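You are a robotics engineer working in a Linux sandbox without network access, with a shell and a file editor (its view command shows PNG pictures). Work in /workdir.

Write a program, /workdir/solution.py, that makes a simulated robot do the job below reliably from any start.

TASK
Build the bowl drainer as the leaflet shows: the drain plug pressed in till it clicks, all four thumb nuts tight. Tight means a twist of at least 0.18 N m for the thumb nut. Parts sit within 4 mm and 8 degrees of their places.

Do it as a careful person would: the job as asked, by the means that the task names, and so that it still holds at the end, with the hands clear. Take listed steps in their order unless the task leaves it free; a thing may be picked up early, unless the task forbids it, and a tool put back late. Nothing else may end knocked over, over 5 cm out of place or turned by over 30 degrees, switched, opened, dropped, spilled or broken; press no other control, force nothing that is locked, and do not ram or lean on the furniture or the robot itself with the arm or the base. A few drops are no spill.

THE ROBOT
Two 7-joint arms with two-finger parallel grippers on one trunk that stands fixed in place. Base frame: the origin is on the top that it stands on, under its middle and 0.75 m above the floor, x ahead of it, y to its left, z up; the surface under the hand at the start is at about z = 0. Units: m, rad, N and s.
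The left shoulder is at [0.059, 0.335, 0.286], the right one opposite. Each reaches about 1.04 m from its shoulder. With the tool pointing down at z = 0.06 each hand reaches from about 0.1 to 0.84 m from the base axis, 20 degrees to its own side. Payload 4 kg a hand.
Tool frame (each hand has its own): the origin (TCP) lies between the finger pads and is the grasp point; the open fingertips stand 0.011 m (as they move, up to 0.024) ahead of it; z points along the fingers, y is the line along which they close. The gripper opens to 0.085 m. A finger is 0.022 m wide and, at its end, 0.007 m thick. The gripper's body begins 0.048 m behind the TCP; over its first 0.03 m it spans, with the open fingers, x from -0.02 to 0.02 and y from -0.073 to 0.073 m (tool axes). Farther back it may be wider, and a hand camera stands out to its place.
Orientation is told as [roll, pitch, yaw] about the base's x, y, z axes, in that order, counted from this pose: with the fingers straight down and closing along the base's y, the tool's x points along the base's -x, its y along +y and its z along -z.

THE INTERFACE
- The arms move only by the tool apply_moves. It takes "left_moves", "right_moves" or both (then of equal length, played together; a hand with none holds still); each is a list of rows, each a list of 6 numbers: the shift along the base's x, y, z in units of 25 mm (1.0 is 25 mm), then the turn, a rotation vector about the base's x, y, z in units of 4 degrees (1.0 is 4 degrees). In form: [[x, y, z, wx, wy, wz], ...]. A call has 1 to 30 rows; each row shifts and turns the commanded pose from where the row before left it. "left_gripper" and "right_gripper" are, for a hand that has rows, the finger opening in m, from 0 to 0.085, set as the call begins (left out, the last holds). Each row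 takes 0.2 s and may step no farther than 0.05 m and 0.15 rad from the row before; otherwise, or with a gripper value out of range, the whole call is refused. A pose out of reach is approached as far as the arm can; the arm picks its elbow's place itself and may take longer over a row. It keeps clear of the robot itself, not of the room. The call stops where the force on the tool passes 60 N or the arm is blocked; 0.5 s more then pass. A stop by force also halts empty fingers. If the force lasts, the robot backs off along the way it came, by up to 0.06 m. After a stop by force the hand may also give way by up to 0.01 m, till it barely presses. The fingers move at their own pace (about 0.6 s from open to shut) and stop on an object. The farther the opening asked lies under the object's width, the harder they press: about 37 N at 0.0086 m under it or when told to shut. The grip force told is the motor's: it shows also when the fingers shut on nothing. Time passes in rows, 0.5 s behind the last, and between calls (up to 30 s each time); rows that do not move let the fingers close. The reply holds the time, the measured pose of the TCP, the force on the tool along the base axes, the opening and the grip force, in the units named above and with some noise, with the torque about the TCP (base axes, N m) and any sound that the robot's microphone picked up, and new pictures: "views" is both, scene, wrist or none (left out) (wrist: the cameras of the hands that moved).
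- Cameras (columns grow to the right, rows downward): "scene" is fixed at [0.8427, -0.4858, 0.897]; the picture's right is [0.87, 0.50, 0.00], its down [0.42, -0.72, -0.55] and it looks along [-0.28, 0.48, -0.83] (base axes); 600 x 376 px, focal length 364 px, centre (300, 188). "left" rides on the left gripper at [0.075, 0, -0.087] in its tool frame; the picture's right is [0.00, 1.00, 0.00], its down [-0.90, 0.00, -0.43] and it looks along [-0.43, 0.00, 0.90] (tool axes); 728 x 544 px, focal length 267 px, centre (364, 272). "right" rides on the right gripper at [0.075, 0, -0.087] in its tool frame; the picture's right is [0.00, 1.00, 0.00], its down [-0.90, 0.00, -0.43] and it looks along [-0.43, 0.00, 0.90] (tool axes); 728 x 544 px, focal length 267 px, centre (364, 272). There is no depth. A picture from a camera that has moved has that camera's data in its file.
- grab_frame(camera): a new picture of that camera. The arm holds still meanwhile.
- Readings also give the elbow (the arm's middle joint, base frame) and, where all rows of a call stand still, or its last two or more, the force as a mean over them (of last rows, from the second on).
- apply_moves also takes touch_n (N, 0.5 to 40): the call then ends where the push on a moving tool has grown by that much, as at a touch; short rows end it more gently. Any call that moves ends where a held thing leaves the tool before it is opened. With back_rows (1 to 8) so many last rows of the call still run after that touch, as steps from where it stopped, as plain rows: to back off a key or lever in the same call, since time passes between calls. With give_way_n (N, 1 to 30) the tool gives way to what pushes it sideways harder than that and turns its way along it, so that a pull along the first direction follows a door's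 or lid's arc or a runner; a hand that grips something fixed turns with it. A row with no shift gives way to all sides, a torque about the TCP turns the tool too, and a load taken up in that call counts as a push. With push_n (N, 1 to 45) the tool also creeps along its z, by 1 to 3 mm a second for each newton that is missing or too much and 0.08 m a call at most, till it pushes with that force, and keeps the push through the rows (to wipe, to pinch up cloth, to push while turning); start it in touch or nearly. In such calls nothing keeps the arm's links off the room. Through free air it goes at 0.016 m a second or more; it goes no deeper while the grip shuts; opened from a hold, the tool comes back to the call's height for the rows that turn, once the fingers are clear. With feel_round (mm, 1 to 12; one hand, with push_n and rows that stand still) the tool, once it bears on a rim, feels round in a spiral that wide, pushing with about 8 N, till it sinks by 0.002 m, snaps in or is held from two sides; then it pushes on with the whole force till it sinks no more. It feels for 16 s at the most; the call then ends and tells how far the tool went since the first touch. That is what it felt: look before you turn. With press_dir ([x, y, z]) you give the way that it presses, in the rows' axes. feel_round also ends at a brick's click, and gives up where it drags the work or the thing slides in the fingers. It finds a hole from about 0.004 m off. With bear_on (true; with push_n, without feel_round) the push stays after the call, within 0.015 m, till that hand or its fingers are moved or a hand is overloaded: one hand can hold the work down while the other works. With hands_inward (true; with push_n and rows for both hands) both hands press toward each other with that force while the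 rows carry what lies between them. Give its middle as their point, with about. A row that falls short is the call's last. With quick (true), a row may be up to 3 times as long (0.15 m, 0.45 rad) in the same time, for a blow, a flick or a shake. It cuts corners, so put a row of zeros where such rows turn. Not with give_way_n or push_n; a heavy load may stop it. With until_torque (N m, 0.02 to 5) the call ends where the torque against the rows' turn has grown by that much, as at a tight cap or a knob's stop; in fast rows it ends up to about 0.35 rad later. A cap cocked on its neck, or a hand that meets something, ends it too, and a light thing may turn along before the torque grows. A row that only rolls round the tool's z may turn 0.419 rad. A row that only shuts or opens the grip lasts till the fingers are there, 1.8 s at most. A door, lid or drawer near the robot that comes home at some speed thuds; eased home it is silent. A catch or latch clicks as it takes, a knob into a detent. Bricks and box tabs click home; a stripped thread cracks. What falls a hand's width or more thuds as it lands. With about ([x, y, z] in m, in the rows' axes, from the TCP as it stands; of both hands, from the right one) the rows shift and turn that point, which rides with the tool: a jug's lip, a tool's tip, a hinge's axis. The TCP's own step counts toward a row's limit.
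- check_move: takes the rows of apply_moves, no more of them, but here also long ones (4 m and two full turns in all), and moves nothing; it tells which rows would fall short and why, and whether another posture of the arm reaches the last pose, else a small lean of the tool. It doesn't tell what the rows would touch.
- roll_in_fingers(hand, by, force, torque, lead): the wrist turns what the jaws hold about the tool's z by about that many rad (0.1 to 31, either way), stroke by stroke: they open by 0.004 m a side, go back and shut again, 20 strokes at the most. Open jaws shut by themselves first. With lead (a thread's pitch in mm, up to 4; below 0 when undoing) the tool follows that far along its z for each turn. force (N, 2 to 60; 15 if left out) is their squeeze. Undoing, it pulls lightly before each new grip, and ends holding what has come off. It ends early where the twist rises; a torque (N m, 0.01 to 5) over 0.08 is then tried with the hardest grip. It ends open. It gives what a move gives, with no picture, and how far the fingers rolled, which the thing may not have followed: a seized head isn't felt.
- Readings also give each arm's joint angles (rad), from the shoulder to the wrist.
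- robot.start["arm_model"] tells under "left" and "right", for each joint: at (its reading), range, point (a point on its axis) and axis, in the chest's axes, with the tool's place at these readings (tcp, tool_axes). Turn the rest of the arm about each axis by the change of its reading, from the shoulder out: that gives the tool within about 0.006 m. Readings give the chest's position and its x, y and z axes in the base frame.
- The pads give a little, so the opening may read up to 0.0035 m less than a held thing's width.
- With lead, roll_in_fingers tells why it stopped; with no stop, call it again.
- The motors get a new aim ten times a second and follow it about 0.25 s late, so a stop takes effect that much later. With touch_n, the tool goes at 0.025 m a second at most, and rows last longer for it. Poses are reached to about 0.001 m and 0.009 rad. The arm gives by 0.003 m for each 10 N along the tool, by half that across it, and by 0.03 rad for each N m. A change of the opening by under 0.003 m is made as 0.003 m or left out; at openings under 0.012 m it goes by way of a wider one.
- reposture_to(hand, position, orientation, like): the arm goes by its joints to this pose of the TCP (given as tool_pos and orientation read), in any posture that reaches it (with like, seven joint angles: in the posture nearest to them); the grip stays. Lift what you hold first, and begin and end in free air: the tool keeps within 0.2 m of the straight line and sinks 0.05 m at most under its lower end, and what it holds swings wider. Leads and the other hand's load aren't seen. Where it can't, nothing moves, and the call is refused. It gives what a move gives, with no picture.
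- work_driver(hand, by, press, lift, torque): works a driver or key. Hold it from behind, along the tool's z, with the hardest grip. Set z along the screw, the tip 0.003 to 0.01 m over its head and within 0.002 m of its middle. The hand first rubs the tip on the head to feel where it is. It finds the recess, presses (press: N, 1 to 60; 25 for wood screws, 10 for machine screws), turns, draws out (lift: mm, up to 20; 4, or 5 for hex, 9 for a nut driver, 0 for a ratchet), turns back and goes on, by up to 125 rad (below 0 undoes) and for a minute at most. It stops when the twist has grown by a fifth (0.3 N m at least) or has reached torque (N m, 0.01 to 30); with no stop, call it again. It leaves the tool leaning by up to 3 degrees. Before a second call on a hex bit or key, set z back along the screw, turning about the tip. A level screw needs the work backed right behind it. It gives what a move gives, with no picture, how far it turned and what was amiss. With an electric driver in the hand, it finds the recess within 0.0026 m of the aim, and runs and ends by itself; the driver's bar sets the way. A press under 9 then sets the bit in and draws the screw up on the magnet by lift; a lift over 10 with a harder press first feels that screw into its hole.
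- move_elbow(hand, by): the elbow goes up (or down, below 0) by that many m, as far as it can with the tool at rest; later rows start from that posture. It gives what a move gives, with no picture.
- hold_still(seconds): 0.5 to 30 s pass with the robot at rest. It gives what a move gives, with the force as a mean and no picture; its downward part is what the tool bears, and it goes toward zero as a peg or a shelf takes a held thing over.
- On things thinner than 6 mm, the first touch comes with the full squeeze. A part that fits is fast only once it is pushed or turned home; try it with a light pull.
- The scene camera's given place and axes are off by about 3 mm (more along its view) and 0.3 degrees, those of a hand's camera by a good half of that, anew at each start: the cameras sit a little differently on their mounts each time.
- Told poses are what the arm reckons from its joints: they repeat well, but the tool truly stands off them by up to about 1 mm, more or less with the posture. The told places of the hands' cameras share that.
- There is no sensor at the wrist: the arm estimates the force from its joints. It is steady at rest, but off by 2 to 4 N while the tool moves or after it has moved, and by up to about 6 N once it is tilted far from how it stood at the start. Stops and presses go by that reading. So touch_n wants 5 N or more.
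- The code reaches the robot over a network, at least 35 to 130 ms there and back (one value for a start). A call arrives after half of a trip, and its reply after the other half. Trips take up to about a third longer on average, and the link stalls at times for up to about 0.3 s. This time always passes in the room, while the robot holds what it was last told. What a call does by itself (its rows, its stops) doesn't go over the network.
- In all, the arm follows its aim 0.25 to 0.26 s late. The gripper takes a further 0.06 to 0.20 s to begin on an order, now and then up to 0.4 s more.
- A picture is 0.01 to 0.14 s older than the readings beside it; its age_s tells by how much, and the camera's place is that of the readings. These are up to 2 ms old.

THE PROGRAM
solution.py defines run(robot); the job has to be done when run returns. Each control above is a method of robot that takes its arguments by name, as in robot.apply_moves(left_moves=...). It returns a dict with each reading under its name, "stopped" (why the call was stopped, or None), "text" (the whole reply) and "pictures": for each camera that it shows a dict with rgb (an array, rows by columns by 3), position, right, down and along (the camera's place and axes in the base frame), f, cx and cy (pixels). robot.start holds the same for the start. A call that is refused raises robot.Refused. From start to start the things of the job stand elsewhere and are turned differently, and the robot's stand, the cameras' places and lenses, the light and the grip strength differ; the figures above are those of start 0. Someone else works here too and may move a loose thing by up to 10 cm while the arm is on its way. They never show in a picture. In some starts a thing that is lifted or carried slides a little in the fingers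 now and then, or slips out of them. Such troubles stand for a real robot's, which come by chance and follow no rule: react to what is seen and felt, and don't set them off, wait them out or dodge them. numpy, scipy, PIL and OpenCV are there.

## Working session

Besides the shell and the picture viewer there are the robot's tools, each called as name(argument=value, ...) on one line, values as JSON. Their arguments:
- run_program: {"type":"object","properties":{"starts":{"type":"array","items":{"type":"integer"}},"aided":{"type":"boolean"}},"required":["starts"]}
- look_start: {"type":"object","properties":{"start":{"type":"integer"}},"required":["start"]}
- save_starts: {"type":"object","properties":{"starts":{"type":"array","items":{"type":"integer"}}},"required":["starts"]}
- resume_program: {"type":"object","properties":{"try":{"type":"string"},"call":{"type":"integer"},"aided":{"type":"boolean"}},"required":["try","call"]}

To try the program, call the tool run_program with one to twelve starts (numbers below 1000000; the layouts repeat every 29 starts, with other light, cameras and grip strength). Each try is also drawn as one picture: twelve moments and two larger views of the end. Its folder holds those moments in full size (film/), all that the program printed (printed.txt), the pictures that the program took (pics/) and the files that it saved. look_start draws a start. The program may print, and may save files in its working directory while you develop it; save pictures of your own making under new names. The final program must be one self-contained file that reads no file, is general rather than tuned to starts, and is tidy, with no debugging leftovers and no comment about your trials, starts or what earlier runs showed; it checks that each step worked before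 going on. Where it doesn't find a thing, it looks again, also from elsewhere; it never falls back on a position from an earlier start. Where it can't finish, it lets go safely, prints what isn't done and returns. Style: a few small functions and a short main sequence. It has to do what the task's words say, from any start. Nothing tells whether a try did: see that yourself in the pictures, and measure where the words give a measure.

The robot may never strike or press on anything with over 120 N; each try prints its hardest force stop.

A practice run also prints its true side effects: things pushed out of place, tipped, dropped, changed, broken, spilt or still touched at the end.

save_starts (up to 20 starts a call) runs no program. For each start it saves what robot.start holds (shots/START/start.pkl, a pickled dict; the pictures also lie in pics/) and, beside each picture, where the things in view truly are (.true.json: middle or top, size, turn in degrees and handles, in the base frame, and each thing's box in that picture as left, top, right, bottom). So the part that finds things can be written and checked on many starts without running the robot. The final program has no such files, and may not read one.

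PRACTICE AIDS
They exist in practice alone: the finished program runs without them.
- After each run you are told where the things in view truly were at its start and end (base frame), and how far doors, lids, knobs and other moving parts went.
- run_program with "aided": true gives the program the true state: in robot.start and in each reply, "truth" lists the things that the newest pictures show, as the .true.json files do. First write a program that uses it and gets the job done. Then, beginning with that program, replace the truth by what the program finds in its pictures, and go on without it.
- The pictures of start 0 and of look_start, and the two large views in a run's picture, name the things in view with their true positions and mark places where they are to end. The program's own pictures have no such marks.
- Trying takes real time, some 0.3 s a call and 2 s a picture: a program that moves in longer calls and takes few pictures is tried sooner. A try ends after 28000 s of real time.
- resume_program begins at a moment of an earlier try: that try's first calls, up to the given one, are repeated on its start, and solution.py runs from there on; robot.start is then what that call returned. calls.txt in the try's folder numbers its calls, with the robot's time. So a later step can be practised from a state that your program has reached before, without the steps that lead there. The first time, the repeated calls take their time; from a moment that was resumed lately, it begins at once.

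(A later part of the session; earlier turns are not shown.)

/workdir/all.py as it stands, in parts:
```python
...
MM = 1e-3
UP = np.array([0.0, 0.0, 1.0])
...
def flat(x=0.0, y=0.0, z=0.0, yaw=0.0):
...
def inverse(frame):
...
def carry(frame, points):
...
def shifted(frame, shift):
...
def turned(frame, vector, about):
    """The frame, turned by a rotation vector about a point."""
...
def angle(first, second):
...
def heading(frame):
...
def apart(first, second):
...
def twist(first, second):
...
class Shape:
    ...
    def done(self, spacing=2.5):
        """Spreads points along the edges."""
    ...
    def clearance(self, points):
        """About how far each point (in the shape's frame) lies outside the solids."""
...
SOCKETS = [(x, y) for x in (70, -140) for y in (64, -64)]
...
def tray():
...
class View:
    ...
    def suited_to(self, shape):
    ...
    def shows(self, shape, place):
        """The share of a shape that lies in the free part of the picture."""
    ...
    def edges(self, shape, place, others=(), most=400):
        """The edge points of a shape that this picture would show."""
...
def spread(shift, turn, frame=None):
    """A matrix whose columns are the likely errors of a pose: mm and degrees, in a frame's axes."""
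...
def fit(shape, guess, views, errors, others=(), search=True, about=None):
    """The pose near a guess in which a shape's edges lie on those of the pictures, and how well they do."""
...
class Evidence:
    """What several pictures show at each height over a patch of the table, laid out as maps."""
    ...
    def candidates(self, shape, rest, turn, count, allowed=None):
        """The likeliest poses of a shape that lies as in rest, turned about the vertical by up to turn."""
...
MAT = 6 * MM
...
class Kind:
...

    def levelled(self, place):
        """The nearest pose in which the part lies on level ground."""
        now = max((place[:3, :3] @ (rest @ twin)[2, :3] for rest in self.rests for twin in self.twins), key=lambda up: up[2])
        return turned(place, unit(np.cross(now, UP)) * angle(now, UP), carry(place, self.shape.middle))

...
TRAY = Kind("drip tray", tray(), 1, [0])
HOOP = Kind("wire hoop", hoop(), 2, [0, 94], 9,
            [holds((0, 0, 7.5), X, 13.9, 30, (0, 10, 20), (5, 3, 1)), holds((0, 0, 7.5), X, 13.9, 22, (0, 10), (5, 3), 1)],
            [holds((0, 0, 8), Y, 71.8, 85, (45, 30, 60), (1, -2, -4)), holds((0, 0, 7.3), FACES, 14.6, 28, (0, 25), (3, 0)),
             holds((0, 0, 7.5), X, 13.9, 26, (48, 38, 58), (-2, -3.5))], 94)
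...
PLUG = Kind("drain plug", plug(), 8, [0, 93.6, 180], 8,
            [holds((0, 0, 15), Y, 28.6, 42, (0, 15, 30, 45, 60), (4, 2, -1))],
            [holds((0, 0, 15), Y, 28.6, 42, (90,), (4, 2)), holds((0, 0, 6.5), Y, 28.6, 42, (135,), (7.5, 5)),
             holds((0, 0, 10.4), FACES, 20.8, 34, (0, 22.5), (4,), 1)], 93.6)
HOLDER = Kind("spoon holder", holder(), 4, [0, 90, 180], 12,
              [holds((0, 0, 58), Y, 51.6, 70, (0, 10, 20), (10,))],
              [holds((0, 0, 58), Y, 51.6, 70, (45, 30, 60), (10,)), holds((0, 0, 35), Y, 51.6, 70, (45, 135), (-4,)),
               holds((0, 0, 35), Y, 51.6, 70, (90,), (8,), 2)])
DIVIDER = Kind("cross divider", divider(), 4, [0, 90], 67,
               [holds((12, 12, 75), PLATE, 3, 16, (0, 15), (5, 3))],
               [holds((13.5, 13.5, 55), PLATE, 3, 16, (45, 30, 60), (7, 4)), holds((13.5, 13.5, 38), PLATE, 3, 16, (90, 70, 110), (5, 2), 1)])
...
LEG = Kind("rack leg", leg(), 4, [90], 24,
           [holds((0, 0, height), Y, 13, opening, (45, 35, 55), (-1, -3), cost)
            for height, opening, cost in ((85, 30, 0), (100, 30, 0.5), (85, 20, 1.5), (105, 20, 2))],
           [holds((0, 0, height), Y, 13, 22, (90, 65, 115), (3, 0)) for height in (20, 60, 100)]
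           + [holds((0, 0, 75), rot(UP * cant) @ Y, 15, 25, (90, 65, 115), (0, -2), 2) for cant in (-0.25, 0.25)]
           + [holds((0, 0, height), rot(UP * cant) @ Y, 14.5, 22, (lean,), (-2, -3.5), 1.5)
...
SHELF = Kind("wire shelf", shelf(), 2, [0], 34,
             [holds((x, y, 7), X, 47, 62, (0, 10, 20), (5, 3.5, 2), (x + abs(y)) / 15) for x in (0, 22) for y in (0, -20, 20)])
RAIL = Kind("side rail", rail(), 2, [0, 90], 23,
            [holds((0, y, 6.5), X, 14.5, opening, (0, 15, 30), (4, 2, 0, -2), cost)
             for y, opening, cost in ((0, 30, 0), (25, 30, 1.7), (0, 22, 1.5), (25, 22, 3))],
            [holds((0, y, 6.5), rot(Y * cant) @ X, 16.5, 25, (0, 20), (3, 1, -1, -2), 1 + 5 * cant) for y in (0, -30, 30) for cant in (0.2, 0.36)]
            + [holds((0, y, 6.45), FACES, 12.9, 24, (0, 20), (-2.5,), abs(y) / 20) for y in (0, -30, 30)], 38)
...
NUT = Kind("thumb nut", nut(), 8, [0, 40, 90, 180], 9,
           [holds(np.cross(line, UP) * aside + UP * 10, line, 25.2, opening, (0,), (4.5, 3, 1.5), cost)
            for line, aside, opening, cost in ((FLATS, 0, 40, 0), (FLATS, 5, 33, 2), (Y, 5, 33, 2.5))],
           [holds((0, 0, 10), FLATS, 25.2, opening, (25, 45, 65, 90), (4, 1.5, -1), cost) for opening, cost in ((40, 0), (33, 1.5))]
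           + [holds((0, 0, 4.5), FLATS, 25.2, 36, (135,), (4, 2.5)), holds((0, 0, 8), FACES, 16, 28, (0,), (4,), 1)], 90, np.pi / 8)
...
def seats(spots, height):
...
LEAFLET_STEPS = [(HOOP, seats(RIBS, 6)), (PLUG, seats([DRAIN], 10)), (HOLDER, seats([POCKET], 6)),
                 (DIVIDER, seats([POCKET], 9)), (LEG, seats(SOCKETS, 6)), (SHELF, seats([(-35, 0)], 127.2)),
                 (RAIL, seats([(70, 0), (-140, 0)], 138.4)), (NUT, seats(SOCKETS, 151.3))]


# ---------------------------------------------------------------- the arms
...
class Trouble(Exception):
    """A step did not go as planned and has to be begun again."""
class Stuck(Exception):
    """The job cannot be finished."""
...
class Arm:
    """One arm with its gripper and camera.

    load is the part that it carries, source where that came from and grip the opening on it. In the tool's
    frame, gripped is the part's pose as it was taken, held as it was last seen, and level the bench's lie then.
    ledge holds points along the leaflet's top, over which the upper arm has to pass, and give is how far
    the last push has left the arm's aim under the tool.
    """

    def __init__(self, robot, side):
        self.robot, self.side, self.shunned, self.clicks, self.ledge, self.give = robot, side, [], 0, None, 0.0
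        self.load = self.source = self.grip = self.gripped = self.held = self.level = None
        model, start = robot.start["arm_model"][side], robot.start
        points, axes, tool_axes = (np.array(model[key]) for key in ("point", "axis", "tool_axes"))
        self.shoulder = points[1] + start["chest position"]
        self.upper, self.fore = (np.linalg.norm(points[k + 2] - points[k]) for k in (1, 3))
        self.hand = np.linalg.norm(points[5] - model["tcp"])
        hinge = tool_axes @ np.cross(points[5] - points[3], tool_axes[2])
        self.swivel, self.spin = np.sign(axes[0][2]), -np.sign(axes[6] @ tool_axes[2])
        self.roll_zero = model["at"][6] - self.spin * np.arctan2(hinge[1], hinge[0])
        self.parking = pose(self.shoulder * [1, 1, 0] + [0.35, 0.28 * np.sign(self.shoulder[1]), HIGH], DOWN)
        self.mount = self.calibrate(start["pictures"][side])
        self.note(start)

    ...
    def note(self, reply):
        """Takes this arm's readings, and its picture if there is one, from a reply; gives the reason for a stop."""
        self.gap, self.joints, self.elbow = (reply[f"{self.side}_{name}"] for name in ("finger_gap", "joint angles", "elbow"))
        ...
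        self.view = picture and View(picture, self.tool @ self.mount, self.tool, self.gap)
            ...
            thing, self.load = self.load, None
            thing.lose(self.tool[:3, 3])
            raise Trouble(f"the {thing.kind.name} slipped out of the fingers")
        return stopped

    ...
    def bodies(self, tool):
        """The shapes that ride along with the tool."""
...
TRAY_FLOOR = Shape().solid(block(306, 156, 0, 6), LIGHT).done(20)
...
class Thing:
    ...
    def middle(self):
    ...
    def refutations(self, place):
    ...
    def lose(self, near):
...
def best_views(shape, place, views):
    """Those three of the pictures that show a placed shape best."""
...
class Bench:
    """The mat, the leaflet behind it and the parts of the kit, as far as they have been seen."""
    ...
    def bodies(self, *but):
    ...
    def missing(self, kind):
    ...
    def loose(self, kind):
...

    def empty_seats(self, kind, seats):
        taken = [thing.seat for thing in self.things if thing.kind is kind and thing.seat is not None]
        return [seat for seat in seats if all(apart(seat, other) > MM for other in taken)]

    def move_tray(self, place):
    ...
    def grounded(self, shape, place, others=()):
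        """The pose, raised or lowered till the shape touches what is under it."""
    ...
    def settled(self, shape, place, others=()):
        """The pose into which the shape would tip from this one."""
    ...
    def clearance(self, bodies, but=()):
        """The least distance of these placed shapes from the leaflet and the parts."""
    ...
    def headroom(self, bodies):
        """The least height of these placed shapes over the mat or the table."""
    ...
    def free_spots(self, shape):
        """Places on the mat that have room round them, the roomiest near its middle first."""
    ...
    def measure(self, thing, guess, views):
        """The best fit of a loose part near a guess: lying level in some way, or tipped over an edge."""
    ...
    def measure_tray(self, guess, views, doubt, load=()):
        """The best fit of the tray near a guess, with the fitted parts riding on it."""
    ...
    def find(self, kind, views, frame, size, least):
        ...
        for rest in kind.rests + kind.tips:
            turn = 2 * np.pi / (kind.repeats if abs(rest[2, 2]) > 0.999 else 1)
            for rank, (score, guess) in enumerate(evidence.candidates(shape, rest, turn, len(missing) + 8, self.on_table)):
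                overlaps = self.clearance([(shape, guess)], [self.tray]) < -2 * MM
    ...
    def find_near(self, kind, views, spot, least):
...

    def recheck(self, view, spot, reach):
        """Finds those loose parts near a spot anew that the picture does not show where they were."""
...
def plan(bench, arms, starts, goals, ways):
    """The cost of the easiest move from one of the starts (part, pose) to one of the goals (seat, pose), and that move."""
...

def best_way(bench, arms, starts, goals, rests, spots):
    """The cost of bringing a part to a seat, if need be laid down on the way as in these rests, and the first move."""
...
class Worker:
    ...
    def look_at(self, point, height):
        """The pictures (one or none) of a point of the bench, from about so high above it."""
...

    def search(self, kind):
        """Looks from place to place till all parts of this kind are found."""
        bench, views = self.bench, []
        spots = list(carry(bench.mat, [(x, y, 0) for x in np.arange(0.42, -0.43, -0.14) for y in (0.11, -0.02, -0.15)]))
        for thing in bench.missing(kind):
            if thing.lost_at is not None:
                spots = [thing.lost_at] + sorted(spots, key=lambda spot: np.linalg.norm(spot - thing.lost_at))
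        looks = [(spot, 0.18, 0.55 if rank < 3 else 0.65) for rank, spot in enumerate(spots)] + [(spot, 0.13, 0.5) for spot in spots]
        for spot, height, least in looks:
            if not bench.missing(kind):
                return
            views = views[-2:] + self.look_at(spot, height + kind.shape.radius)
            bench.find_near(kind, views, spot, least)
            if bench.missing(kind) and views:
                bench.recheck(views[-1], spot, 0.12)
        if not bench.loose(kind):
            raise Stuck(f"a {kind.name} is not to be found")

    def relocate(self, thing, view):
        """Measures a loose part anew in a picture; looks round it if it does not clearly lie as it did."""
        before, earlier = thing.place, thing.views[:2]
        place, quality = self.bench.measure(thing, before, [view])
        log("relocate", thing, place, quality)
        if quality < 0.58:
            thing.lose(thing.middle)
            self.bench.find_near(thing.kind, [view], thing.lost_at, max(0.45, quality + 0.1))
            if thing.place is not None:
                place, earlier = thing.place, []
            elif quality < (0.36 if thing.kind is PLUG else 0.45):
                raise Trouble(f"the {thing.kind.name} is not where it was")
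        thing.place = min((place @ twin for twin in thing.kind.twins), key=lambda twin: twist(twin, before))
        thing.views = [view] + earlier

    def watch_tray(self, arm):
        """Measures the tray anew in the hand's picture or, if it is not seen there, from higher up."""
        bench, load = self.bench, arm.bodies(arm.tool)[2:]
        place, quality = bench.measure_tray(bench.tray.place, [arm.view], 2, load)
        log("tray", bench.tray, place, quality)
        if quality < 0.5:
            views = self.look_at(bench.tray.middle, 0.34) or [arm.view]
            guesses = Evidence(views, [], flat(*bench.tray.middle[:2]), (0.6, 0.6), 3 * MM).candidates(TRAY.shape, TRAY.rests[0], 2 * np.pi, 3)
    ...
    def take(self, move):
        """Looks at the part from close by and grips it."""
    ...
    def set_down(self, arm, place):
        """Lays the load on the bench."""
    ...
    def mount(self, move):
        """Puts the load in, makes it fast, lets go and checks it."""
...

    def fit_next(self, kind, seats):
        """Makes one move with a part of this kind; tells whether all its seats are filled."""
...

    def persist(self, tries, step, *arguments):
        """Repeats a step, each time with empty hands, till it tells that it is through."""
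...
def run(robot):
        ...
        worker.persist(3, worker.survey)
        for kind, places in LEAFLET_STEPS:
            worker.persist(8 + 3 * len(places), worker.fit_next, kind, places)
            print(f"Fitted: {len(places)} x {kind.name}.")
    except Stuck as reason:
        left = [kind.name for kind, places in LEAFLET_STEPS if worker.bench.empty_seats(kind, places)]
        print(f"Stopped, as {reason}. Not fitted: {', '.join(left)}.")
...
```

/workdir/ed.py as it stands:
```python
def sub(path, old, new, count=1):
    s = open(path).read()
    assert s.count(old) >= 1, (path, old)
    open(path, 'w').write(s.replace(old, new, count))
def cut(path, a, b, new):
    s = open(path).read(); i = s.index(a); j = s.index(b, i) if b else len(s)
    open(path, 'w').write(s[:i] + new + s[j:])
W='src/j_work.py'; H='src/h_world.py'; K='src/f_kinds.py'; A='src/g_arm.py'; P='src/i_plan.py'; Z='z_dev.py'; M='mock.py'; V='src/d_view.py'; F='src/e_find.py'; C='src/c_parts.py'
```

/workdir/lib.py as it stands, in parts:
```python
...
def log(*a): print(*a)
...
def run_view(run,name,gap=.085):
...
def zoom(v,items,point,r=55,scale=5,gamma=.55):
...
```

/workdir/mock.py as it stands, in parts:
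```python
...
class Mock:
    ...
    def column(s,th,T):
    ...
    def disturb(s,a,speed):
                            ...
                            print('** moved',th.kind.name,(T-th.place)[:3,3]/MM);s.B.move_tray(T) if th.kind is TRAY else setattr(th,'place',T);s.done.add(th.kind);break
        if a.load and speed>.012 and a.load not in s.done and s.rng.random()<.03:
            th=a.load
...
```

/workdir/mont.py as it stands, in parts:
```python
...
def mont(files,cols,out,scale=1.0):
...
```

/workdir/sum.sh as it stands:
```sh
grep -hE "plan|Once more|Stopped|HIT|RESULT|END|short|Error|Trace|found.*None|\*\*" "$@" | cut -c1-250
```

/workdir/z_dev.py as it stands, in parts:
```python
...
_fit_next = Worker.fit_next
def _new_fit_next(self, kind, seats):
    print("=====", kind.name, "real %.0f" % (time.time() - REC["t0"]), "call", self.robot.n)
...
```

```bash
cd /workdir; rm -rf src_bak_0620; cp -r src src_bak_0620; cat > e60.py <<'E'
from ed import *
sub(K,'''(NUT, seats(SOCKETS, 151.3))]
''','''(NUT, seats(SOCKETS, 151.3))]
SEATS = dict(LEAFLET_STEPS)
''')
sub(H,'''    def empty_seats(self, kind, seats):
        taken = [thing.seat for thing in self.things if thing.kind is kind and thing.seat is not None]
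        return [seat for seat in seats if all(apart(seat, other) > MM for other in taken)]
''','''    def fitted(self, kind):
        return [thing for thing in self.things if thing.kind is kind and thing.seat is not None]

    def strays(self, kind):
        """The loose parts of this kind that lie on the rack."""
        return [thing for thing in self.loose(kind) if self.over_tray(thing.middle)]

    def empty_seats(self, kind):
        return [seat for seat in SEATS[kind] if all(apart(seat, thing.seat) > MM for thing in self.fitted(kind))]

    def over_tray(self, point, margin=0.0):
        return (np.abs(carry(inverse(self.tray.place), point)[:2]) < TRAY.shape.high[:2] + margin).all()
''')
sub(H,'''    def recheck(self, view, spot, reach):''','''    def misfit(self, thing, place):
        """How far a part on the rack would float over, or stick in, what is there; 0 where it stands in a seat."""
        if any(np.hypot(*(place - self.tray.place @ seat)[:2, 3]) < 4 * MM for seat in self.empty_seats(thing.kind)) and place[2, 2] > 0.97:
            return 0.0
        return abs(min(self.clearance([(thing.shape, place)], [thing]), self.headroom([(thing.shape, place)])))

    def perched(self, thing, guess, views):
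        """The best fit near a guess of a part that may rest on the rack in any way."""
        views, turn = best_views(thing.shape, guess, views), min(np.degrees(8 * MM / thing.shape.radius), 10)
        if not views:
            return guess, 0.0
        place, quality = fit(thing.shape, guess, views, spread(4, turn), self.bodies(thing))
        return place, quality - 20 * max(0, self.misfit(thing, place) - 2.5 * MM) - 0.4 * thing.refutations(place)

    def find_on_rack(self, kind, views, least):
        """Looks for a part that has fallen on the rack: into a seat, or at any height and more and more aslant."""
        thing, shape = self.missing(kind)[0], kind.shape
        frame = flat(*self.tray.middle[:2], 0, heading(self.tray.place))
        evidence = Evidence([view.suited_to(shape) for view in views], [], frame, (0.4, 0.26))
        top = max(carry(place, other.corners)[:, 2].max() for other, place in self.bodies() if self.over_tray(place[:3, 3]))
        starts = [shifted(self.tray.place @ seat, UP * kind.entry * share) for seat in self.empty_seats(kind) for share in (0, 0.5, 1)]
        for slant in (0, 0.3, 0.6):
            guesses = []
            for rest, way in itertools.product(kind.rests, (X, -X, Y, -Y) if slant else [X]):
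                rest = turned(rest, way * slant, carry(rest, shape.middle))
                for height in np.arange(2 * MAT, top + 5 * MM, 0.01) - carry(rest, shape.corners)[:, 2].min():
                    guesses += evidence.candidates(shape, shifted(rest, UP * height), kind.turn_range(rest), 4)
            guesses = (guess for _, guess in sorted(guesses, key=lambda guess: -guess[0]) if self.misfit(thing, guess) < 7 * MM)
            fits = [self.perched(thing, guess, views) for guess in [*starts, *itertools.islice(guesses, 10)]]
            place, quality = max(fits, key=quality_of, default=(None, 0))
            log("rack", kind.name, slant, [(round(float(q), 2), (carry(inverse(frame) @ p, kind.shape.middle) / MM).round().astype(int).tolist(), round(np.degrees(angle(p[:3, 2], UP)))) for (p, q) in sorted(fits, key=quality_of)[::-1][:4]])
            if quality > least:
                thing.place, thing.views = place, best_views(shape, place, views)
                return
            starts = [place] * (quality > 0.3)

    def recheck(self, view, spot, reach):''')
sub(H,'''            turn = 2 * np.pi / (kind.repeats if abs(rest[2, 2]) > 0.999 else 1)
            for rank, (score, guess) in enumerate(evidence.candidates(shape, rest, turn, len(missing) + 8, self.on_table)):''','''            for rank, (score, guess) in enumerate(evidence.candidates(shape, rest, kind.turn_range(rest), len(missing) + 8, self.on_table)):''')
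sub(K,'''    def levelled(self, place):''','''    def turn_range(self, rest):
        """How far the part can be turned about the vertical, as it lies so, till it looks the same again."""
        return 2 * np.pi / (self.repeats if abs(rest[2, 2]) > 0.999 else 1)

    def levelled(self, place):''')
E
python3 e60.py; cat > t39.py <<'E'
from lib import *
import time
run='015_start31351'
b=Bench();b.mat,b.leaflet,ps=pickle.load(open('b31351.pkl','rb'))
for t,(p,s) in zip(b.things,ps): t.place,t.seat=p,s
names='223_right 226_right 229_right 232_right 235_right 237_right 240_right 243_right'.split()
V={n:run_view(run,n) for n in names}
for n,v in V.items(): print(n,(carry(inverse(b.tray.place),v.frame[:3,3])/MM).round(),round(v.shows(TRAY.shape,b.tray.place),2))
sh=b.things[1];ims=[]
for grp in ([0],[0,1,2],[3,4]):
    sh.lose(np.zeros(3));t=time.time();vs=[V[names[k]] for k in grp]
    b.find_on_rack(SHELF,vs,.55);print(time.time()-t,sh.place is not None and sh.middle/MM)
    if sh.place is not None: ims.append(zoom(vs[0],[(sh.shape,sh.place)],sh.middle,r=150,scale=2))
mont(ims,3,'v/a.png')
E
python3 t39.py
```

```text
223_right [-35. -50. 317.] 1.0
226_right [  0.   5. 316.] 1.0
229_right [  -2. -125.  317.] 0.91
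232_right [-141.    7.  318.] 1.0
235_right [-142. -121.  317.] 0.98
237_right [139.   3. 318.] 1.0
240_right [ 162. -120.  318.] 0.86
243_right [ -27. -162.  317.] 0.78
rack wire shelf 0 [(0.73, [-26, 2, 37], 4), (0.73, [-26, 2, 36], 4), (0.71, [-26, 2, 37], 4), (0.6, [-48, 6, 35], 4)]
5.036416530609131 [464.01164401 -76.34231174  36.53097228]
rack wire shelf 0 [(0.7, [-27, 2, 36], 4), (0.66, [-27, 1, 37], 4), (0.58, [-48, 6, 35], 4), (0.58, [-48, 6, 35], 4)]
6.2743988037109375 [463.88325936 -76.52858867  36.20295578]
rack wire shelf 0 [(0.68, [-26, 2, 37], 4), (0.68, [-26, 2, 37], 4), (0.59, [-48, 6, 35], 5), (0.59, [-48, 6, 35], 4)]
6.782408237457275 [464.20447965 -76.23523893  36.60977592]
```

```bash
cd /workdir; cat > e61.py <<'E'
from ed import *
sub(A,'''    ledge holds points along the leaflet's top, over which the upper arm has to pass, and give is how far
    the last push has left the arm's aim under the tool.
''','''    ledge holds points along the leaflet's top, over which the upper arm has to pass, give is how far
    the last push has left the arm's aim under the tool, and drops lists where a load has fallen from.
''')
sub(A,'''        self.robot, self.side, self.shunned, self.clicks, self.ledge, self.give = robot, side, [], 0, None, 0.0
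''','''        self.robot, self.side, self.shunned, self.drops, self.clicks, self.ledge, self.give = robot, side, [], [], 0, None, 0.0
''')
sub(A,'''            thing.lose(self.tool[:3, 3])
''','''            thing.lose(self.tool[:3, 3])
            self.drops.append(thing.lost_at)
''')
cut(P,'def best_way(',None,'''def best_way(bench, arms, starts, goals, rests, spots, direct=True):
    """The cost of bringing a part to a seat, if need be laid down on the way as in these rests, and the first move."""
    kind = starts[0][0].kind
    best = plan(bench, arms, starts, goals, kind.holds) if direct else (np.inf, None)
    for depth, rest in enumerate(rests):
        for spot, yaw in itertools.product(spots, np.arange(8 // kind.repeats if rest[2, 2] > 0.999 else 8) * np.pi / 4):
            place = flat(*spot[:2], 0, heading(bench.mat) + yaw) @ rest
            if best[0] > 7 + 7 * depth and bench.clearance([(kind.shape, place)]) > 8 * MM:
                cost, move = plan(bench, arms, starts, [(None, place)], kind.all_holds)
                if cost + 3 < best[0]:
                    onward, _ = best_way(bench, arms, [(move.thing, place)], goals, rests[:depth], spots[:3])
                    best = min(best, (cost + 3 + onward, move), key=lambda outcome: outcome[0])
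    return best


def next_move(bench, arms, kind):
    """A move that fits a loose part of this kind or, failing that, lays one where and how it is better taken.

    A part that has fallen on the rack comes first. The shelf is then laid aside, so that the hoops can be seen to.
    """
    starts = [(thing, thing.place) for thing in bench.strays(kind) or bench.loose(kind)]
    goals = [(seat, bench.tray.place @ seat) for seat in bench.empty_seats(kind)]
    direct = not (kind is SHELF and bench.strays(kind) and starts[0][1][2, 3] < 0.11)
    cost, move = best_way(bench, arms, starts, goals, [kind.rests[0], kind.halfway], bench.free_spots(kind.shape)[:8], direct)
    if move is None:
        for thing, _ in starts:
            thing.lose(thing.middle)
        raise Trouble(f"no way to take the {kind.name} to its place")
    log("plan", kind.name, round(cost, 2), move.arm.side, "relay" * (move.seat is None))
    return move
''')
cut(W,'    def search(self, kind):','    def watch_tray(','''    def search(self, kind):
        """Looks from place to place till all parts of this kind are found."""
        bench, views = self.bench, []
        spots = list(carry(bench.mat, [(x, y, 0) for x in np.arange(0.42, -0.43, -0.14) for y in (0.11, -0.02, -0.15)]))
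        for thing in bench.missing(kind):
            if thing.lost_at is not None:
                spots = [thing.lost_at] + sorted(spots, key=lambda spot: np.linalg.norm(spot - thing.lost_at))
        looks = [(spot, 0.18, 0.55 if rank < 3 else 0.65) for rank, spot in enumerate(spots)] + [(spot, 0.13, 0.5) for spot in spots]
        for count, (spot, height, least) in enumerate(looks, 1):
            if not bench.missing(kind):
                return
            views = views[-2:] + self.look_at(spot, height + kind.shape.radius)
            bench.find_near(kind, views, spot, least)
            if bench.missing(kind) and views:
                bench.recheck(views[-1], spot, 0.12)
            if bench.missing(kind) and kind is not TRAY and count in (3, len(spots)) and bench.over_tray(spots[0], 0.04 * count):
                bench.find_on_rack(kind, self.look_over_rack(), 0.6 if count == 3 else 0.5)
        if not bench.loose(kind):
            raise Stuck(f"a {kind.name} is not to be found")

    def look_over_rack(self):
        """Pictures of the rack from three sides; the tray is measured anew in them."""
        bench = self.bench
        views = [view for spot in ((-0.11, -0.04, 0), (0, 0.03, 0), (0.1, -0.04, 0)) for view in self.look_at(carry(bench.tray.place, spot), 0.24)]
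        if not views:
            raise Trouble("the rack is not to be seen")
        place, quality = bench.measure_tray(bench.tray.place, views, 4)
        if quality > 0.45:
            bench.move_tray(place)
        return views

    def relocate(self, thing, view):
        """Measures a loose part anew in a picture; looks round it if it does not clearly lie as it did."""
        before, earlier, stray = thing.place, thing.views[:2], thing in self.bench.strays(thing.kind)
        place, quality = self.bench.measure(thing, before, [view])
        if stray:
            place, quality = max((place, quality + 0.03), self.bench.perched(thing, before, [view] + earlier), key=quality_of)
        log("relocate", thing, place, quality)
        if quality < (0.45 if stray else 0.58):
            thing.lose(thing.middle)
            self.bench.find_near(thing.kind, [view], thing.lost_at, max(0.45, quality + 0.1))
            if thing.place is not None:
                place, earlier = thing.place, []
            elif quality < (0.36 if thing.kind is PLUG else 0.45):
                raise Trouble(f"the {thing.kind.name} is not where it was")
        thing.place = min((place @ twin for twin in thing.kind.twins), key=lambda twin: twist(twin, before))
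        thing.views = [view] + earlier

''')
cut(W,'    def fit_next(self, kind, seats):','    def persist(','''    def see_to_hoops(self):
        """Seats those hoops again that a falling part has knocked off their ribs."""
        views = self.look_over_rack()
        for thing in self.bench.fitted(HOOP):
            place, quality = fit(thing.shape, thing.place, views, spread(2, 4), self.bench.bodies(thing))
            log("inspect", thing, place, quality)
            if quality < 0.5 or apart(place, thing.place) > 3.5 * MM or twist(place, thing.place) > 0.1:
                thing.lose(thing.middle)
        for arm in self.arms:
            arm.drops = []
        if self.bench.empty_seats(HOOP):
            self.persist(15, self.fit_next, HOOP)

    def fit_next(self, kind):
        """Makes one move with a part of this kind; tells whether all its seats are filled."""
        bench = self.bench
        for wanted in (TRAY, kind):
            self.search(wanted)
        shaken = any(bench.over_tray(spot, 0.05) for arm in self.arms for spot in arm.drops)
        if shaken and bench.fitted(HOOP) and not bench.fitted(SHELF) and not bench.strays(kind):
            self.see_to_hoops()
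        else:
            move = next_move(bench, self.arms, kind)
            self.take(move)
            if move.seat is None:
                self.set_down(move.arm, move.goal)
                move.thing.place = bench.grounded(kind.shape, kind.levelled(move.thing.place))
            else:
                self.mount(move)
        return not bench.empty_seats(kind)

''')
sub(W,'''        for kind, places in LEAFLET_STEPS:
            worker.persist(8 + 3 * len(places), worker.fit_next, kind, places)
''','''        for kind, places in LEAFLET_STEPS:
            worker.persist(10 + 3 * len(places), worker.fit_next, kind)
''')
sub(W,'''[kind.name for kind, places in LEAFLET_STEPS if worker.bench.empty_seats(kind, places)]''','''[kind.name for kind in SEATS if worker.bench.empty_seats(kind)]''')
sub(Z,'def _new_fit_next(self, kind, seats):','def _new_fit_next(self, kind):')
sub(Z,'_fit_next(self, kind, seats)','_fit_next(self, kind)')
E
python3 e61.py; grep -h "inspect" runs/0{11,12,14}*/printed.txt | awk '{print $2,$3,$4}' | sort | awk '{k=$1" "$2; a[k]=a[k]" "substr($3,2)} END{for(k in a) print k,a[k]}'; ls runs/014_start5810/pics | grep png | tr '\n' ' '; grep -n "=====\|views" runs/014_start5810/printed.txt | cut -c1-90 | tail -90
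```

```text
drain plug  0.70 0.82 0.85 0.86 0.89 0.91
wire hoop  0.66 0.69 0.69 0.70 0.70 0.70 0.72 0.75 0.76 0.76 0.76 0.77 0.77 0.77 0.77 0.77 0.78 0.81
thumb nut  0.55 0.59 0.59 0.60 0.61 0.61 0.64 0.65 0.65 0.67 0.68 0.68 0.68 0.69 0.69 0.70 0.70 0.71 0.72 0.74 0.76 0.77 0.77 0.83
side rail  0.62 0.63 0.66 0.68 0.69 0.70 0.73 0.73 0.73 0.74 0.76 0.76
rack leg  0.42 0.45 0.52 0.53 0.56 0.57 0.57 0.58 0.58 0.58 0.60 0.60 0.61 0.61 0.62 0.62 0.62 0.63 0.65 0.66 0.67 0.69 0.71 0.76
wire shelf  0.65 0.65 0.66 0.68 0.69 0.72
cross divider  0.28 0.81 0.81 0.84 0.87 0.93 0.95
spoon holder  0.63 0.63 0.68 0.74 0.75 0.77
000_left.png 000_right.png 000_scene.png 012_right.png 015_right.png 017_right.png 020_right.png 022_right.png 031_left.png 034_left.png 036_left.png 040_left.png 046_left.png 051_left.png 053_left.png 060_right.png 067_right.png 071_right.png 073_right.png 078_left.png 084_left.png 089_left.png 090_left.png 093_left.png 099_left.png 104_left.png 105_left.png 108_left.png 113_left.png 114_left.png 120_left.png 121_left.png 124_left.png 129_left.png 134_left.png 135_left.png 137_left.png 141_left.png 147_left.png 152_left.png 153_left.png 159_right.png 165_right.png 171_right.png 172_right.png 175_right.png 182_right.png 190_right.png 196_right.png 197_right.png 204_left.png 211_left.png 215_left.png 216_left.png 223_right.png 228_right.png 233_right.png 234_right.png 240_left.png 247_left.png 251_left.png 252_left.png 254_left.png 262_left.png 266_left.png 267_left.png 270_left.png 275_left.png 289_left.png 291_left.png 297_left.png 310_left.png 312_left.png 318_left.png 331_left.png 335_left.png 341_left.png 344_left.png 347_left.png 353_left.png 356_left.png 363_right.png 368_right.png 381_right.png 67:#35 t113.4 [0.0+9.9s] apply {'left_moves': 3, 'views':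 'wrist'}   @ p[465, 17, 64] q[0.
76:#39 t119.7 [0.0+3.7s] apply {'left_moves': 2, 'left_gripper': 0.025, 'views': 'wrist'} 
77:#40 t121.2 [0.0+3.0s] apply {'left_moves': 5, 'views': 'wrist'}   @ p[466, 16, 76] q[0.
80:===== wire hoop real 268 call 40
86:#45 t137.3 [0.0+2.8s] apply {'right_moves': 5, 'views': 'wrist'}   @ p[418, 205, 65] q[
93:#51 t149.6 [0.0+3.1s] apply {'right_moves': 3, 'views': 'wrist'}   @ p[463, -87, 63] q[
102:#55 t156.1 [0.0+3.8s] apply {'right_moves': 2, 'right_gripper': 0.025, 'views': 'wrist
103:#56 t157.7 [0.0+3.0s] apply {'right_moves': 5, 'views': 'wrist'}   @ p[463, -86, 71] q
106:===== wire hoop real 324 call 56
111:#60 t172.3 [0.0+2.7s] apply {'left_moves': 5, 'views': 'wrist'}   @ p[420, 305, 63] q[
117:#65 t183.3 [0.0+3.5s] apply {'left_moves': 3, 'views': 'wrist'}   @ p[466, -35, 70] q[
126:#69 t189.4 [0.0+5.0s] apply {'left_moves': 2, 'left_gripper': 0.025, 'views': 'wrist'}
127:#70 t191.6 [0.0+4.1s] apply {'left_moves': 8, 'views': 'wrist'}   @ p[466, -35, 130] q
131:===== drain plug real 377 call 70
134:#72 t197.4 [0.0+11.6s] apply {'left_moves': 6, 'views': 'wrist'}   @ p[508, 433, 48] q
141:#78 t207.4 [0.0+13.0s] apply {'left_moves': 5, 'views': 'wrist'}   @ p[507, 123, 77] q
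150:#82 t213.8 [0.0+6.3s] apply {'left_moves': 2, 'left_gripper': 0.0378, 'views': 'wrist'
151:#83 t216.0 [0.0+4.4s] apply {'left_moves': 8, 'views': 'wrist'}   @ p[508, 122, 116] q
155:===== spoon holder real 443 call 83
158:#85 t219.5 [0.0+3.4s] apply {'left_moves': 3, 'views': 'wrist'}   @ p[533, 200, 118] q
164:#90 t228.4 [0.0+3.8s] apply {'left_moves': 3, 'views': 'wrist'}   @ p[427, 123, 124] q
168:#91 t230.6 [0.2+4.9s] apply {'left_moves': 7, 'views': 'wrist', 'touch_n': 9}   @ p[42
179:#96 t242.3 [0.0+4.9s] apply {'left_moves': 2, 'left_gripper': 0.063, 'views': 'wrist'}
180:#97 t244.1 [0.0+3.5s] apply {'left_moves': 6, 'views': 'wrist'}   @ p[424, 126, 131] q
184:===== cross divider real 506 call 97
187:#99 t247.8 [0.0+4.1s] apply {'left_moves': 3, 'views': 'wrist'}   @ p[536, 288, 108] q
193:#104 t255.0 [0.0+3.7s] apply {'left_moves': 3, 'views': 'wrist'}   @ p[436, 115, 194] 
202:#108 t265.4 [0.0+6.1s] apply {'left_moves': 2, 'left_gripper': 0.0139, 'views': 'wrist
203:#109 t266.8 [0.0+3.4s] apply {'left_moves': 4, 'views': 'wrist'}   @ p[437, 114, 131] 
207:#111 t270.2 [0.0+3.2s] apply {'left_moves': 3, 'views': 'wrist'}   @ p[384, 151, 144] 
210:===== rack leg real 563 call 111
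214:#114 t278.4 [0.0+12.7s] apply {'left_moves': 5, 'views': 'wrist'}   @ p[593, -103, 80]
221:#120 t291.4 [0.0+11.2s] apply {'left_moves': 3, 'views': 'wrist'}   @ p[524, 96, 154] 
230:#124 t298.8 [0.0+6.1s] apply {'left_moves': 2, 'left_gripper': 0.0237, 'views': 'wrist
231:#125 t300.2 [0.0+3.5s] apply {'left_moves': 4, 'views': 'wrist'}   @ p[524, 96, 124] q
234:===== rack leg real 641 call 125
240:#130 t313.0 [0.0+11.3s] apply {'right_moves': 3, 'views': 'wrist'}   @ p[621, -310, 63
247:#136 t323.6 [0.0+9.2s] apply {'right_moves': 3, 'views': 'wrist'}   @ p[526, -159, 154
258:#141 t333.2 [0.0+4.8s] apply {'right_moves': 2, 'right_gripper': 0.0243, 'views': 'wri
259:#142 t334.6 [0.0+3.1s] apply {'right_moves': 4, 'views': 'wrist'}   @ p[526, -159, 126
262:===== rack leg real 713 call 142
266:#145 t342.2 [0.0+2.7s] apply {'right_moves': 3, 'views': 'wrist'}   @ p[571, -294, 60]
273:#151 t352.7 [0.0+3.0s] apply {'right_moves': 3, 'views': 'wrist'}   @ p[396, -159, 170
286:#158 t377.1 [0.0+3.5s] apply {'right_moves': 3, 'views': 'wrist'}   @ p[397, -159, 171
297:#163 t397.9 [0.0+7.5s] apply {'right_moves': 2, 'right_gripper': 0.0237, 'views': 'wri
298:#164 t399.3 [0.0+3.1s] apply {'right_moves': 4, 'views': 'wrist'}   @ p[396, -157, 141
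301:===== rack leg real 838 call 164
308:#170 t418.7 [0.0+3.5s] apply {'left_moves': 6, 'views': 'wrist'}   @ p[642, -100, 48] 
316:#177 t429.6 [0.0+9.0s] apply {'left_moves': 3, 'views': 'wrist'}   @ p[396, 53, 157] q
325:#181 t436.8 [0.0+5.2s] apply {'left_moves': 2, 'left_gripper': 0.0237, 'views': 'wrist
326:#182 t438.2 [0.0+3.1s] apply {'left_moves': 4, 'views': 'wrist'}   @ p[396, 53, 131] q
330:===== wire shelf real 898 call 182
337:#188 t457.9 [0.0+9.6s] apply {'right_moves': 3, 'views': 'wrist'}   @ p[439, -388, 58]
343:#193 t467.7 [0.0+9.2s] apply {'right_moves': 3, 'views': 'wrist'}   @ p[464, -32, 209]
352:#197 t475.6 [0.0+5.2s] apply {'right_moves': 2, 'right_gripper': 0.0574, 'views': 'wri
353:#198 t477.2 [0.0+3.6s] apply {'right_moves': 5, 'views': 'wrist'}   @ p[464, -32, 191]
357:===== side rail real 972 call 198
364:#204 t496.8 [0.0+9.3s] apply {'left_moves': 5, 'views': 'wrist'}   @ p[642, 70, 60] q[
371:#210 t507.6 [0.0+4.2s] apply {'left_moves': 3, 'views': 'wrist'}   @ p[462, 74, 210] q
380:#214 t514.6 [0.0+5.1s] apply {'left_moves': 2, 'left_gripper': 0.0254, 'views': 'wrist
381:#215 t515.9 [0.0+3.0s] apply {'left_moves': 4, 'views': 'wrist'}   @ p[460, 74, 189] q
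384:===== side rail real 1036 call 215
387:#217 t522.0 [0.0+8.3s] apply {'left_moves': 3, 'views': 'wrist'}   @ p[594, 83, 195] q
395:#224 t544.1 [0.0+10.2s] apply {'left_moves': 3, 'views': 'wrist'}   @ p[448, -137, 213
404:#228 t551.2 [0.0+4.5s] apply {'left_moves': 2, 'left_gripper': 0.0254, 'views': 'wrist
405:#229 t552.6 [0.0+2.6s] apply {'left_moves': 4, 'views': 'wrist'}   @ p[447, -137, 187]
409:===== thumb nut real 1100 call 229
412:#231 t562.2 [0.0+9.1s] apply {'left_moves': 9, 'views': 'wrist'}   @ p[588, 264, 48] q
418:#236 t570.6 [0.0+7.9s] apply {'left_moves': 3, 'views': 'wrist'}   @ p[524, 74, 213] q
438:#247 t764.9 [0.0+3.8s] apply {'left_moves': 4, 'views': 'wrist'}   @ p[525, 77, 203] q
441:===== thumb nut real 1475 call 247
444:#249 t771.5 [0.0+9.2s] apply {'left_moves': 9, 'views': 'wrist'}   @ p[677, 434, 48] q
451:#255 t786.0 [0.0+7.7s] apply {'left_moves': 3, 'views': 'wrist'}   @ p[400, -138, 213]
471:#266 t980.7 [0.0+2.6s] apply {'left_moves': 4, 'views': 'wrist'}   @ p[398, -136, 205]
474:===== thumb nut real 1839 call 266
477:#268 t988.9 [0.0+3.7s] apply {'left_moves': 9, 'views': 'wrist'}   @ p[486, 371, 48] q
483:#273 t997.9 [0.0+2.7s] apply {'left_moves': 3, 'views': 'wrist'}   @ p[397, 73, 213] q
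503:#284 t1185.0 [0.0+8.1s] apply {'left_moves': 4, 'views': 'wrist'}   @ p[394, 74, 200] 
506:===== thumb nut real 2233 call 284
510:#287 t1197.4 [0.0+3.6s] apply {'left_moves': 9, 'views': 'wrist'}   @ p[699, 287, 48] 
517:#293 t1209.4 [0.0+8.1s] apply {'left_moves': 3, 'views': 'wrist'}   @ p[622, 1, 57] q[
522:#296 t1215.3 [0.0+3.7s] apply {'left_moves': 10, 'views': 'wrist'}   @ p[622, 2, 140] 
523:===== thumb nut real 2276 call 296
527:#299 t1226.5 [0.0+2.4s] apply {'left_moves': 3, 'views': 'wrist'}   @ p[622, 20, 162] 
534:#305 t1243.6 [0.0+8.1s] apply {'left_moves': 3, 'views': 'wrist'}   @ p[622, -64, 53] 
539:#308 t1249.7 [0.0+3.7s] apply {'left_moves': 11, 'views': 'wrist'}   @ p[622, -64, 158
540:===== thumb nut real 2325 call 308
547:#314 t1269.1 [0.0+9.5s] apply {'right_moves': 5, 'views': 'wrist'}   @ p[622, -80, 48]
553:#319 t1277.4 [0.0+10.5s] apply {'right_moves': 3, 'views': 'wrist'}   @ p[524, -134, 2
573:#330 t1470.9 [0.0+8.8s] apply {'right_moves': 4, 'views': 'wrist'}   @ p[526, -136, 19
```

```bash
cd /workdir; cat > t40.py <<'E'
from lib import *
import time
run='015_start31351'
b=Bench();b.mat,b.leaflet,ps=pickle.load(open('b31351.pkl','rb'))
for t,(p,s) in zip(b.things,ps): t.place,t.seat=p,s
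names='223_right 226_right 229_right 232_right 235_right 237_right 240_right 243_right'.split()
V={n:run_view(run,n) for n in names}
vs=[V[names[k]] for k in (1,3,5)]
b.things[1].lose(np.zeros(3));b.find_on_rack(SHELF,vs,.6)
p,q=b.measure_tray(b.tray.place,vs,4);print('tray',q);b.move_tray(p)
for t in b.fitted(HOOP):
    place,q=fit(t.shape,t.place,vs,spread(2,4),b.bodies(t));print(q,apart(place,t.place)/MM,twist(place,t.place))
# fitted parts taken as missing
for kind in (HOOP,PLUG,HOLDER,DIVIDER,LEG):
    for t in b.fitted(kind)[:2]:
        keep=t.place,t.seat;t.lose(np.zeros(3));t0=time.time();b.find_on_rack(kind,vs,.6)
        print('==',kind.name,round(time.time()-t0),None if t.place is None else ((t.middle-carry(keep[0],t.shape.middle))/MM).round(1));t.place,t.seat=keep
# absent parts
for kind in (RAIL,NUT):
    t=b.loose(kind)[0];keep=t.place;t.lose(np.zeros(3));t0=time.time();b.find_on_rack(kind,vs,.5);print('== absent',kind.name,round(time.time()-t0),t.place is not None);t.place=keep
E
cat > e62.py <<'E'
from ed import *
sub(M,'''        if a.load and speed>.012 and a.load not in s.done and s.rng.random()<.03:''','''        if a.load and 'rack' in s.trouble and a.load.kind not in s.done and speed>.002 and s.B.over_tray(a.tool[:3,3]) and s.rng.random()<.15 and a.load.kind.name.split()[1] in s.trouble:
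            th=a.load;s.done.add(th.kind);T=a.tool@a.held;G,_=s.column(th,T);a.load=None;a.gap=a.ask
            if G is None or s.rng.random()<.4:
                for k in range(100):
                    P=flat(*(T[:2,3]+s.rng.normal(size=2)*(.01+.002*k)),0,heading(T)+s.rng.normal()*.3)@th.kind.rests[s.rng.integers(len(th.kind.rests))]
                    G=s.B.settled(th.shape,P,[(TRAY_FLOOR,s.B.tray.place)]+[b for b in s.B.bodies() if not(th.kind is SHELF and b[0] in (HOOP.shape,LEG.shape))])
                    if s.B.clearance([(th.shape,G)])>-.002 and s.B.over_tray(carry(G,th.shape.middle)) and (G[2,3]<.045 or th.kind in (RAIL,NUT)): break
                if th.kind is SHELF:
                    h=s.B.fitted(HOOP)[0];h.seat=None;h.place=shifted(h.place,s.B.tray.place[:3,0]*.011)
            print('** fell on rack',th.kind.name,carry(inverse(s.B.tray.place),G[:3,3])/MM,G[2,2]);th.place=G;return 'the held thing left the tool'
        if a.load and speed>.012 and a.load not in s.done and s.rng.random()<.03:''')
E
python3 e62.py; (T=rack,shelf,rail,nut python3 mock.py 2 > v/rk2.txt 2>&1 &) ; python3 t40.py
```

```text
rack wire shelf 0 [(0.68, [-27, 2, 37], 4), (0.66, [-27, 2, 37], 4), (0.56, [-48, 6, 36], 5), (0.56, [-48, 6, 36], 4)]
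tray 0.5494028138586939
0.6421395960132228 2.089345210107314 0.12857121723396148
0.6656229837121569 0.5124463050623586 0.010281654035040763
0.31205716864909305 3.5085280946717945 0.03487796571315348
rack wire hoop 0 [(0.64, [-83, 0, 48], 7), (0.64, [-83, 0, 48], 7), (0.64, [-83, 0, 48], 7), (0.6, [-35, 0, 47], 0)]
== wire hoop 7 [0.1 3.9 1.7]
rack wire hoop 0 [(0.67, [-35, 0, 46], 0), (0.67, [-35, 0, 46], 0), (0.67, [-35, 0, 46], 0), (0.67, [-35, 0, 46], 0)]
== wire hoop 8 [-0.3 -0.2  0.5]
rack drain plug 0 [(0.87, [123, -45, 27], 4), (0.87, [123, -46, 27], 4), (0.86, [123, -45, 27], 4), (0.85, [123, -45, 27], 3)]
== drain plug 3 [ 0.5 -0.1  0.2]
rack spoon holder 0 [(0.66, [124, 35, 48], 1), (0.66, [124, 36, 47], 1), (0.66, [124, 36, 47], 1), (0.66, [124, 36, 48], 1)]
== spoon holder 5 [-0.5  0.9  0.8]
rack cross divider 0 [(0.77, [124, 35, 58], 1), (0.77, [124, 35, 58], 1), (0.77, [124, 35, 58], 1), (0.31, [6, 61, 54], 8)]
== cross divider 4 [0.3 1.  1. ]
rack rack leg 0 [(0.7, [-41, 69, 31], 88), (0.58, [70, 63, 89], 1), (0.53, [70, 64, 92], 1), (0.46, [71, 64, 105], 1)]
== rack leg 6 [  -3.3 -111.5  -58.1]
rack rack leg 0 [(0.7, [-41, 69, 31], 88), (0.68, [70, -64, 89], 0), (0.62, [70, -64, 104], 0), (0.54, [70, -64, 111], 0)]
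== rack leg 5 [-131.3 -113.4  -57.9]
rack side rail 0 [(0.75, [-30, 67, 30], 84), (0.68, [-42, 69, 29], 83), (0.67, [-54, 71, 30], 94), (0.61, [-63, 84, 92], 107)]
== absent side rail 8 True
rack thumb nut 0 [(0.62, [128, 65, 34], 85), (0.62, [122, 64, 43], 89), (0.48, [140, 61, 47], 82), (0.44, [-86, -21, 19], 82)]
== absent thumb nut 4 True
```

```bash
cd /workdir; cat > e63.py <<'E'
from ed import *
cut(H,'    def misfit(self, thing, place):','    def find_on_rack(','''    def in_seat(self, kind, place):
        """Whether a part in this pose stands in or over an empty seat."""
        return place[2, 2] > 0.97 and any(np.hypot(*(place - self.tray.place @ seat)[:2, 3]) < 4 * MM for seat in self.empty_seats(kind))

    def misfit(self, thing, place):
        """How far a part in this pose would float over what is there, or stick in it; the shelf may have knocked the hoops aside."""
        body = [(thing.shape, place)]
        gap, free = (min(self.clearance(body, [thing, *but]), self.headroom(body)) for but in ([], self.fitted(HOOP) * (thing.kind is SHELF)))
        return 0.0 if self.in_seat(thing.kind, place) else max(gap, -free)

    def perched(self, thing, guess, views):
        """The best fit near a guess of a part that may rest on the rack in any way."""
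        shape, others, views = thing.shape, self.bodies(thing), best_views(thing.shape, guess, views)
        if not views:
            return guess, 0.0
        place, quality = fit(shape, guess, views, spread(4, min(np.degrees(8 * MM / shape.radius), 10)), others)
        shown, whole = (sum(view.edges(shape, place, bodies).weight.sum() for view in views) for bodies in (others, []))
        hidden = 0.0 if self.in_seat(thing.kind, place) else max(0, 0.65 - shown / (whole + 1))
        return place, quality - hidden - 100 * max(0, self.misfit(thing, place) - 2.5 * MM) - 0.4 * thing.refutations(place)

''')
sub(H,'self.misfit(thing, guess) < 7 * MM','self.misfit(thing, guess) < 5.5 * MM')
E
python3 e63.py; python3 t40.py; sh sum.sh v/rk2.txt
```

```text
rack wire shelf 0 [(0.66, [-27, 2, 37], 4), (0.56, [-48, 6, 36], 4), (0.55, [-48, 6, 36], 4), (0.55, [-48, 6, 36], 4)]
tray 0.5494028138586939
0.640808859309536 2.1184024588541885 0.12853989822513187
0.665655947524615 0.5447457083157787 0.009763692473197975
0.3122007635412537 3.135043188159547 0.026492110914331235
rack wire hoop 0 [(0.64, [-83, 0, 48], 7), (0.64, [-83, 0, 48], 7), (0.64, [-83, 0, 48], 7), (0.57, [15, 74, 59], 92)]
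== wire hoop 7 [0.1 3.9 1.8]
rack wire hoop 0 [(0.67, [-35, 0, 46], 0), (0.67, [-35, 0, 46], 0), (0.67, [-35, 0, 46], 0), (0.67, [-35, 0, 46], 0)]
== wire hoop 6 [-0.3 -0.2  0.5]
rack drain plug 0 [(0.87, [123, -45, 27], 4), (0.87, [123, -46, 27], 4), (0.86, [123, -45, 27], 4), (0.85, [123, -45, 27], 3)]
== drain plug 3 [ 0.5 -0.1  0.2]
rack spoon holder 0 [(0.66, [124, 35, 48], 1), (0.66, [124, 36, 47], 1), (0.66, [124, 36, 47], 1), (0.66, [124, 36, 48], 1)]
== spoon holder 5 [-0.5  0.9  0.8]
rack cross divider 0 [(0.77, [124, 35, 58], 1), (0.77, [124, 35, 58], 1), (0.77, [124, 35, 58], 1), (0.25, [135, -31, 46], 90)]
== cross divider 7 [0.3 1.  1. ]
rack rack leg 0 [(0.58, [70, 63, 89], 1), (0.53, [70, 64, 92], 1), (0.45, [71, 64, 104], 1), (0.25, [8, 59, 50], 87)]
   plan wire hoop 2.22 right 
   plan wire hoop 0.52 right 
   plan wire hoop 1.69 right 
   plan drain plug 0.34 left 
   plan spoon holder 0.03 left 
   plan cross divider 0.08 left 
   plan rack leg 1.43 right 
   plan rack leg 1.15 right Traceback (most recent call last):
  File "/workdir/t40.py", line 16, in <module>
    keep=t.place,t.seat;t.lose(np.zeros(3));t0=time.time();b.find_on_rack(kind,vs,.6)
                                                           ~~~~~~~~~~~~~~^^^^^^^^^^^^
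  File "/workdir/all.py", line 1303, in find_on_rack
    starts = [place] * (quality > 0.3)
             ~~~~~~~~^~~~~~~~~~~~~~~~~
TypeError: can't multiply sequence by non-int of type 'numpy.bool'
```

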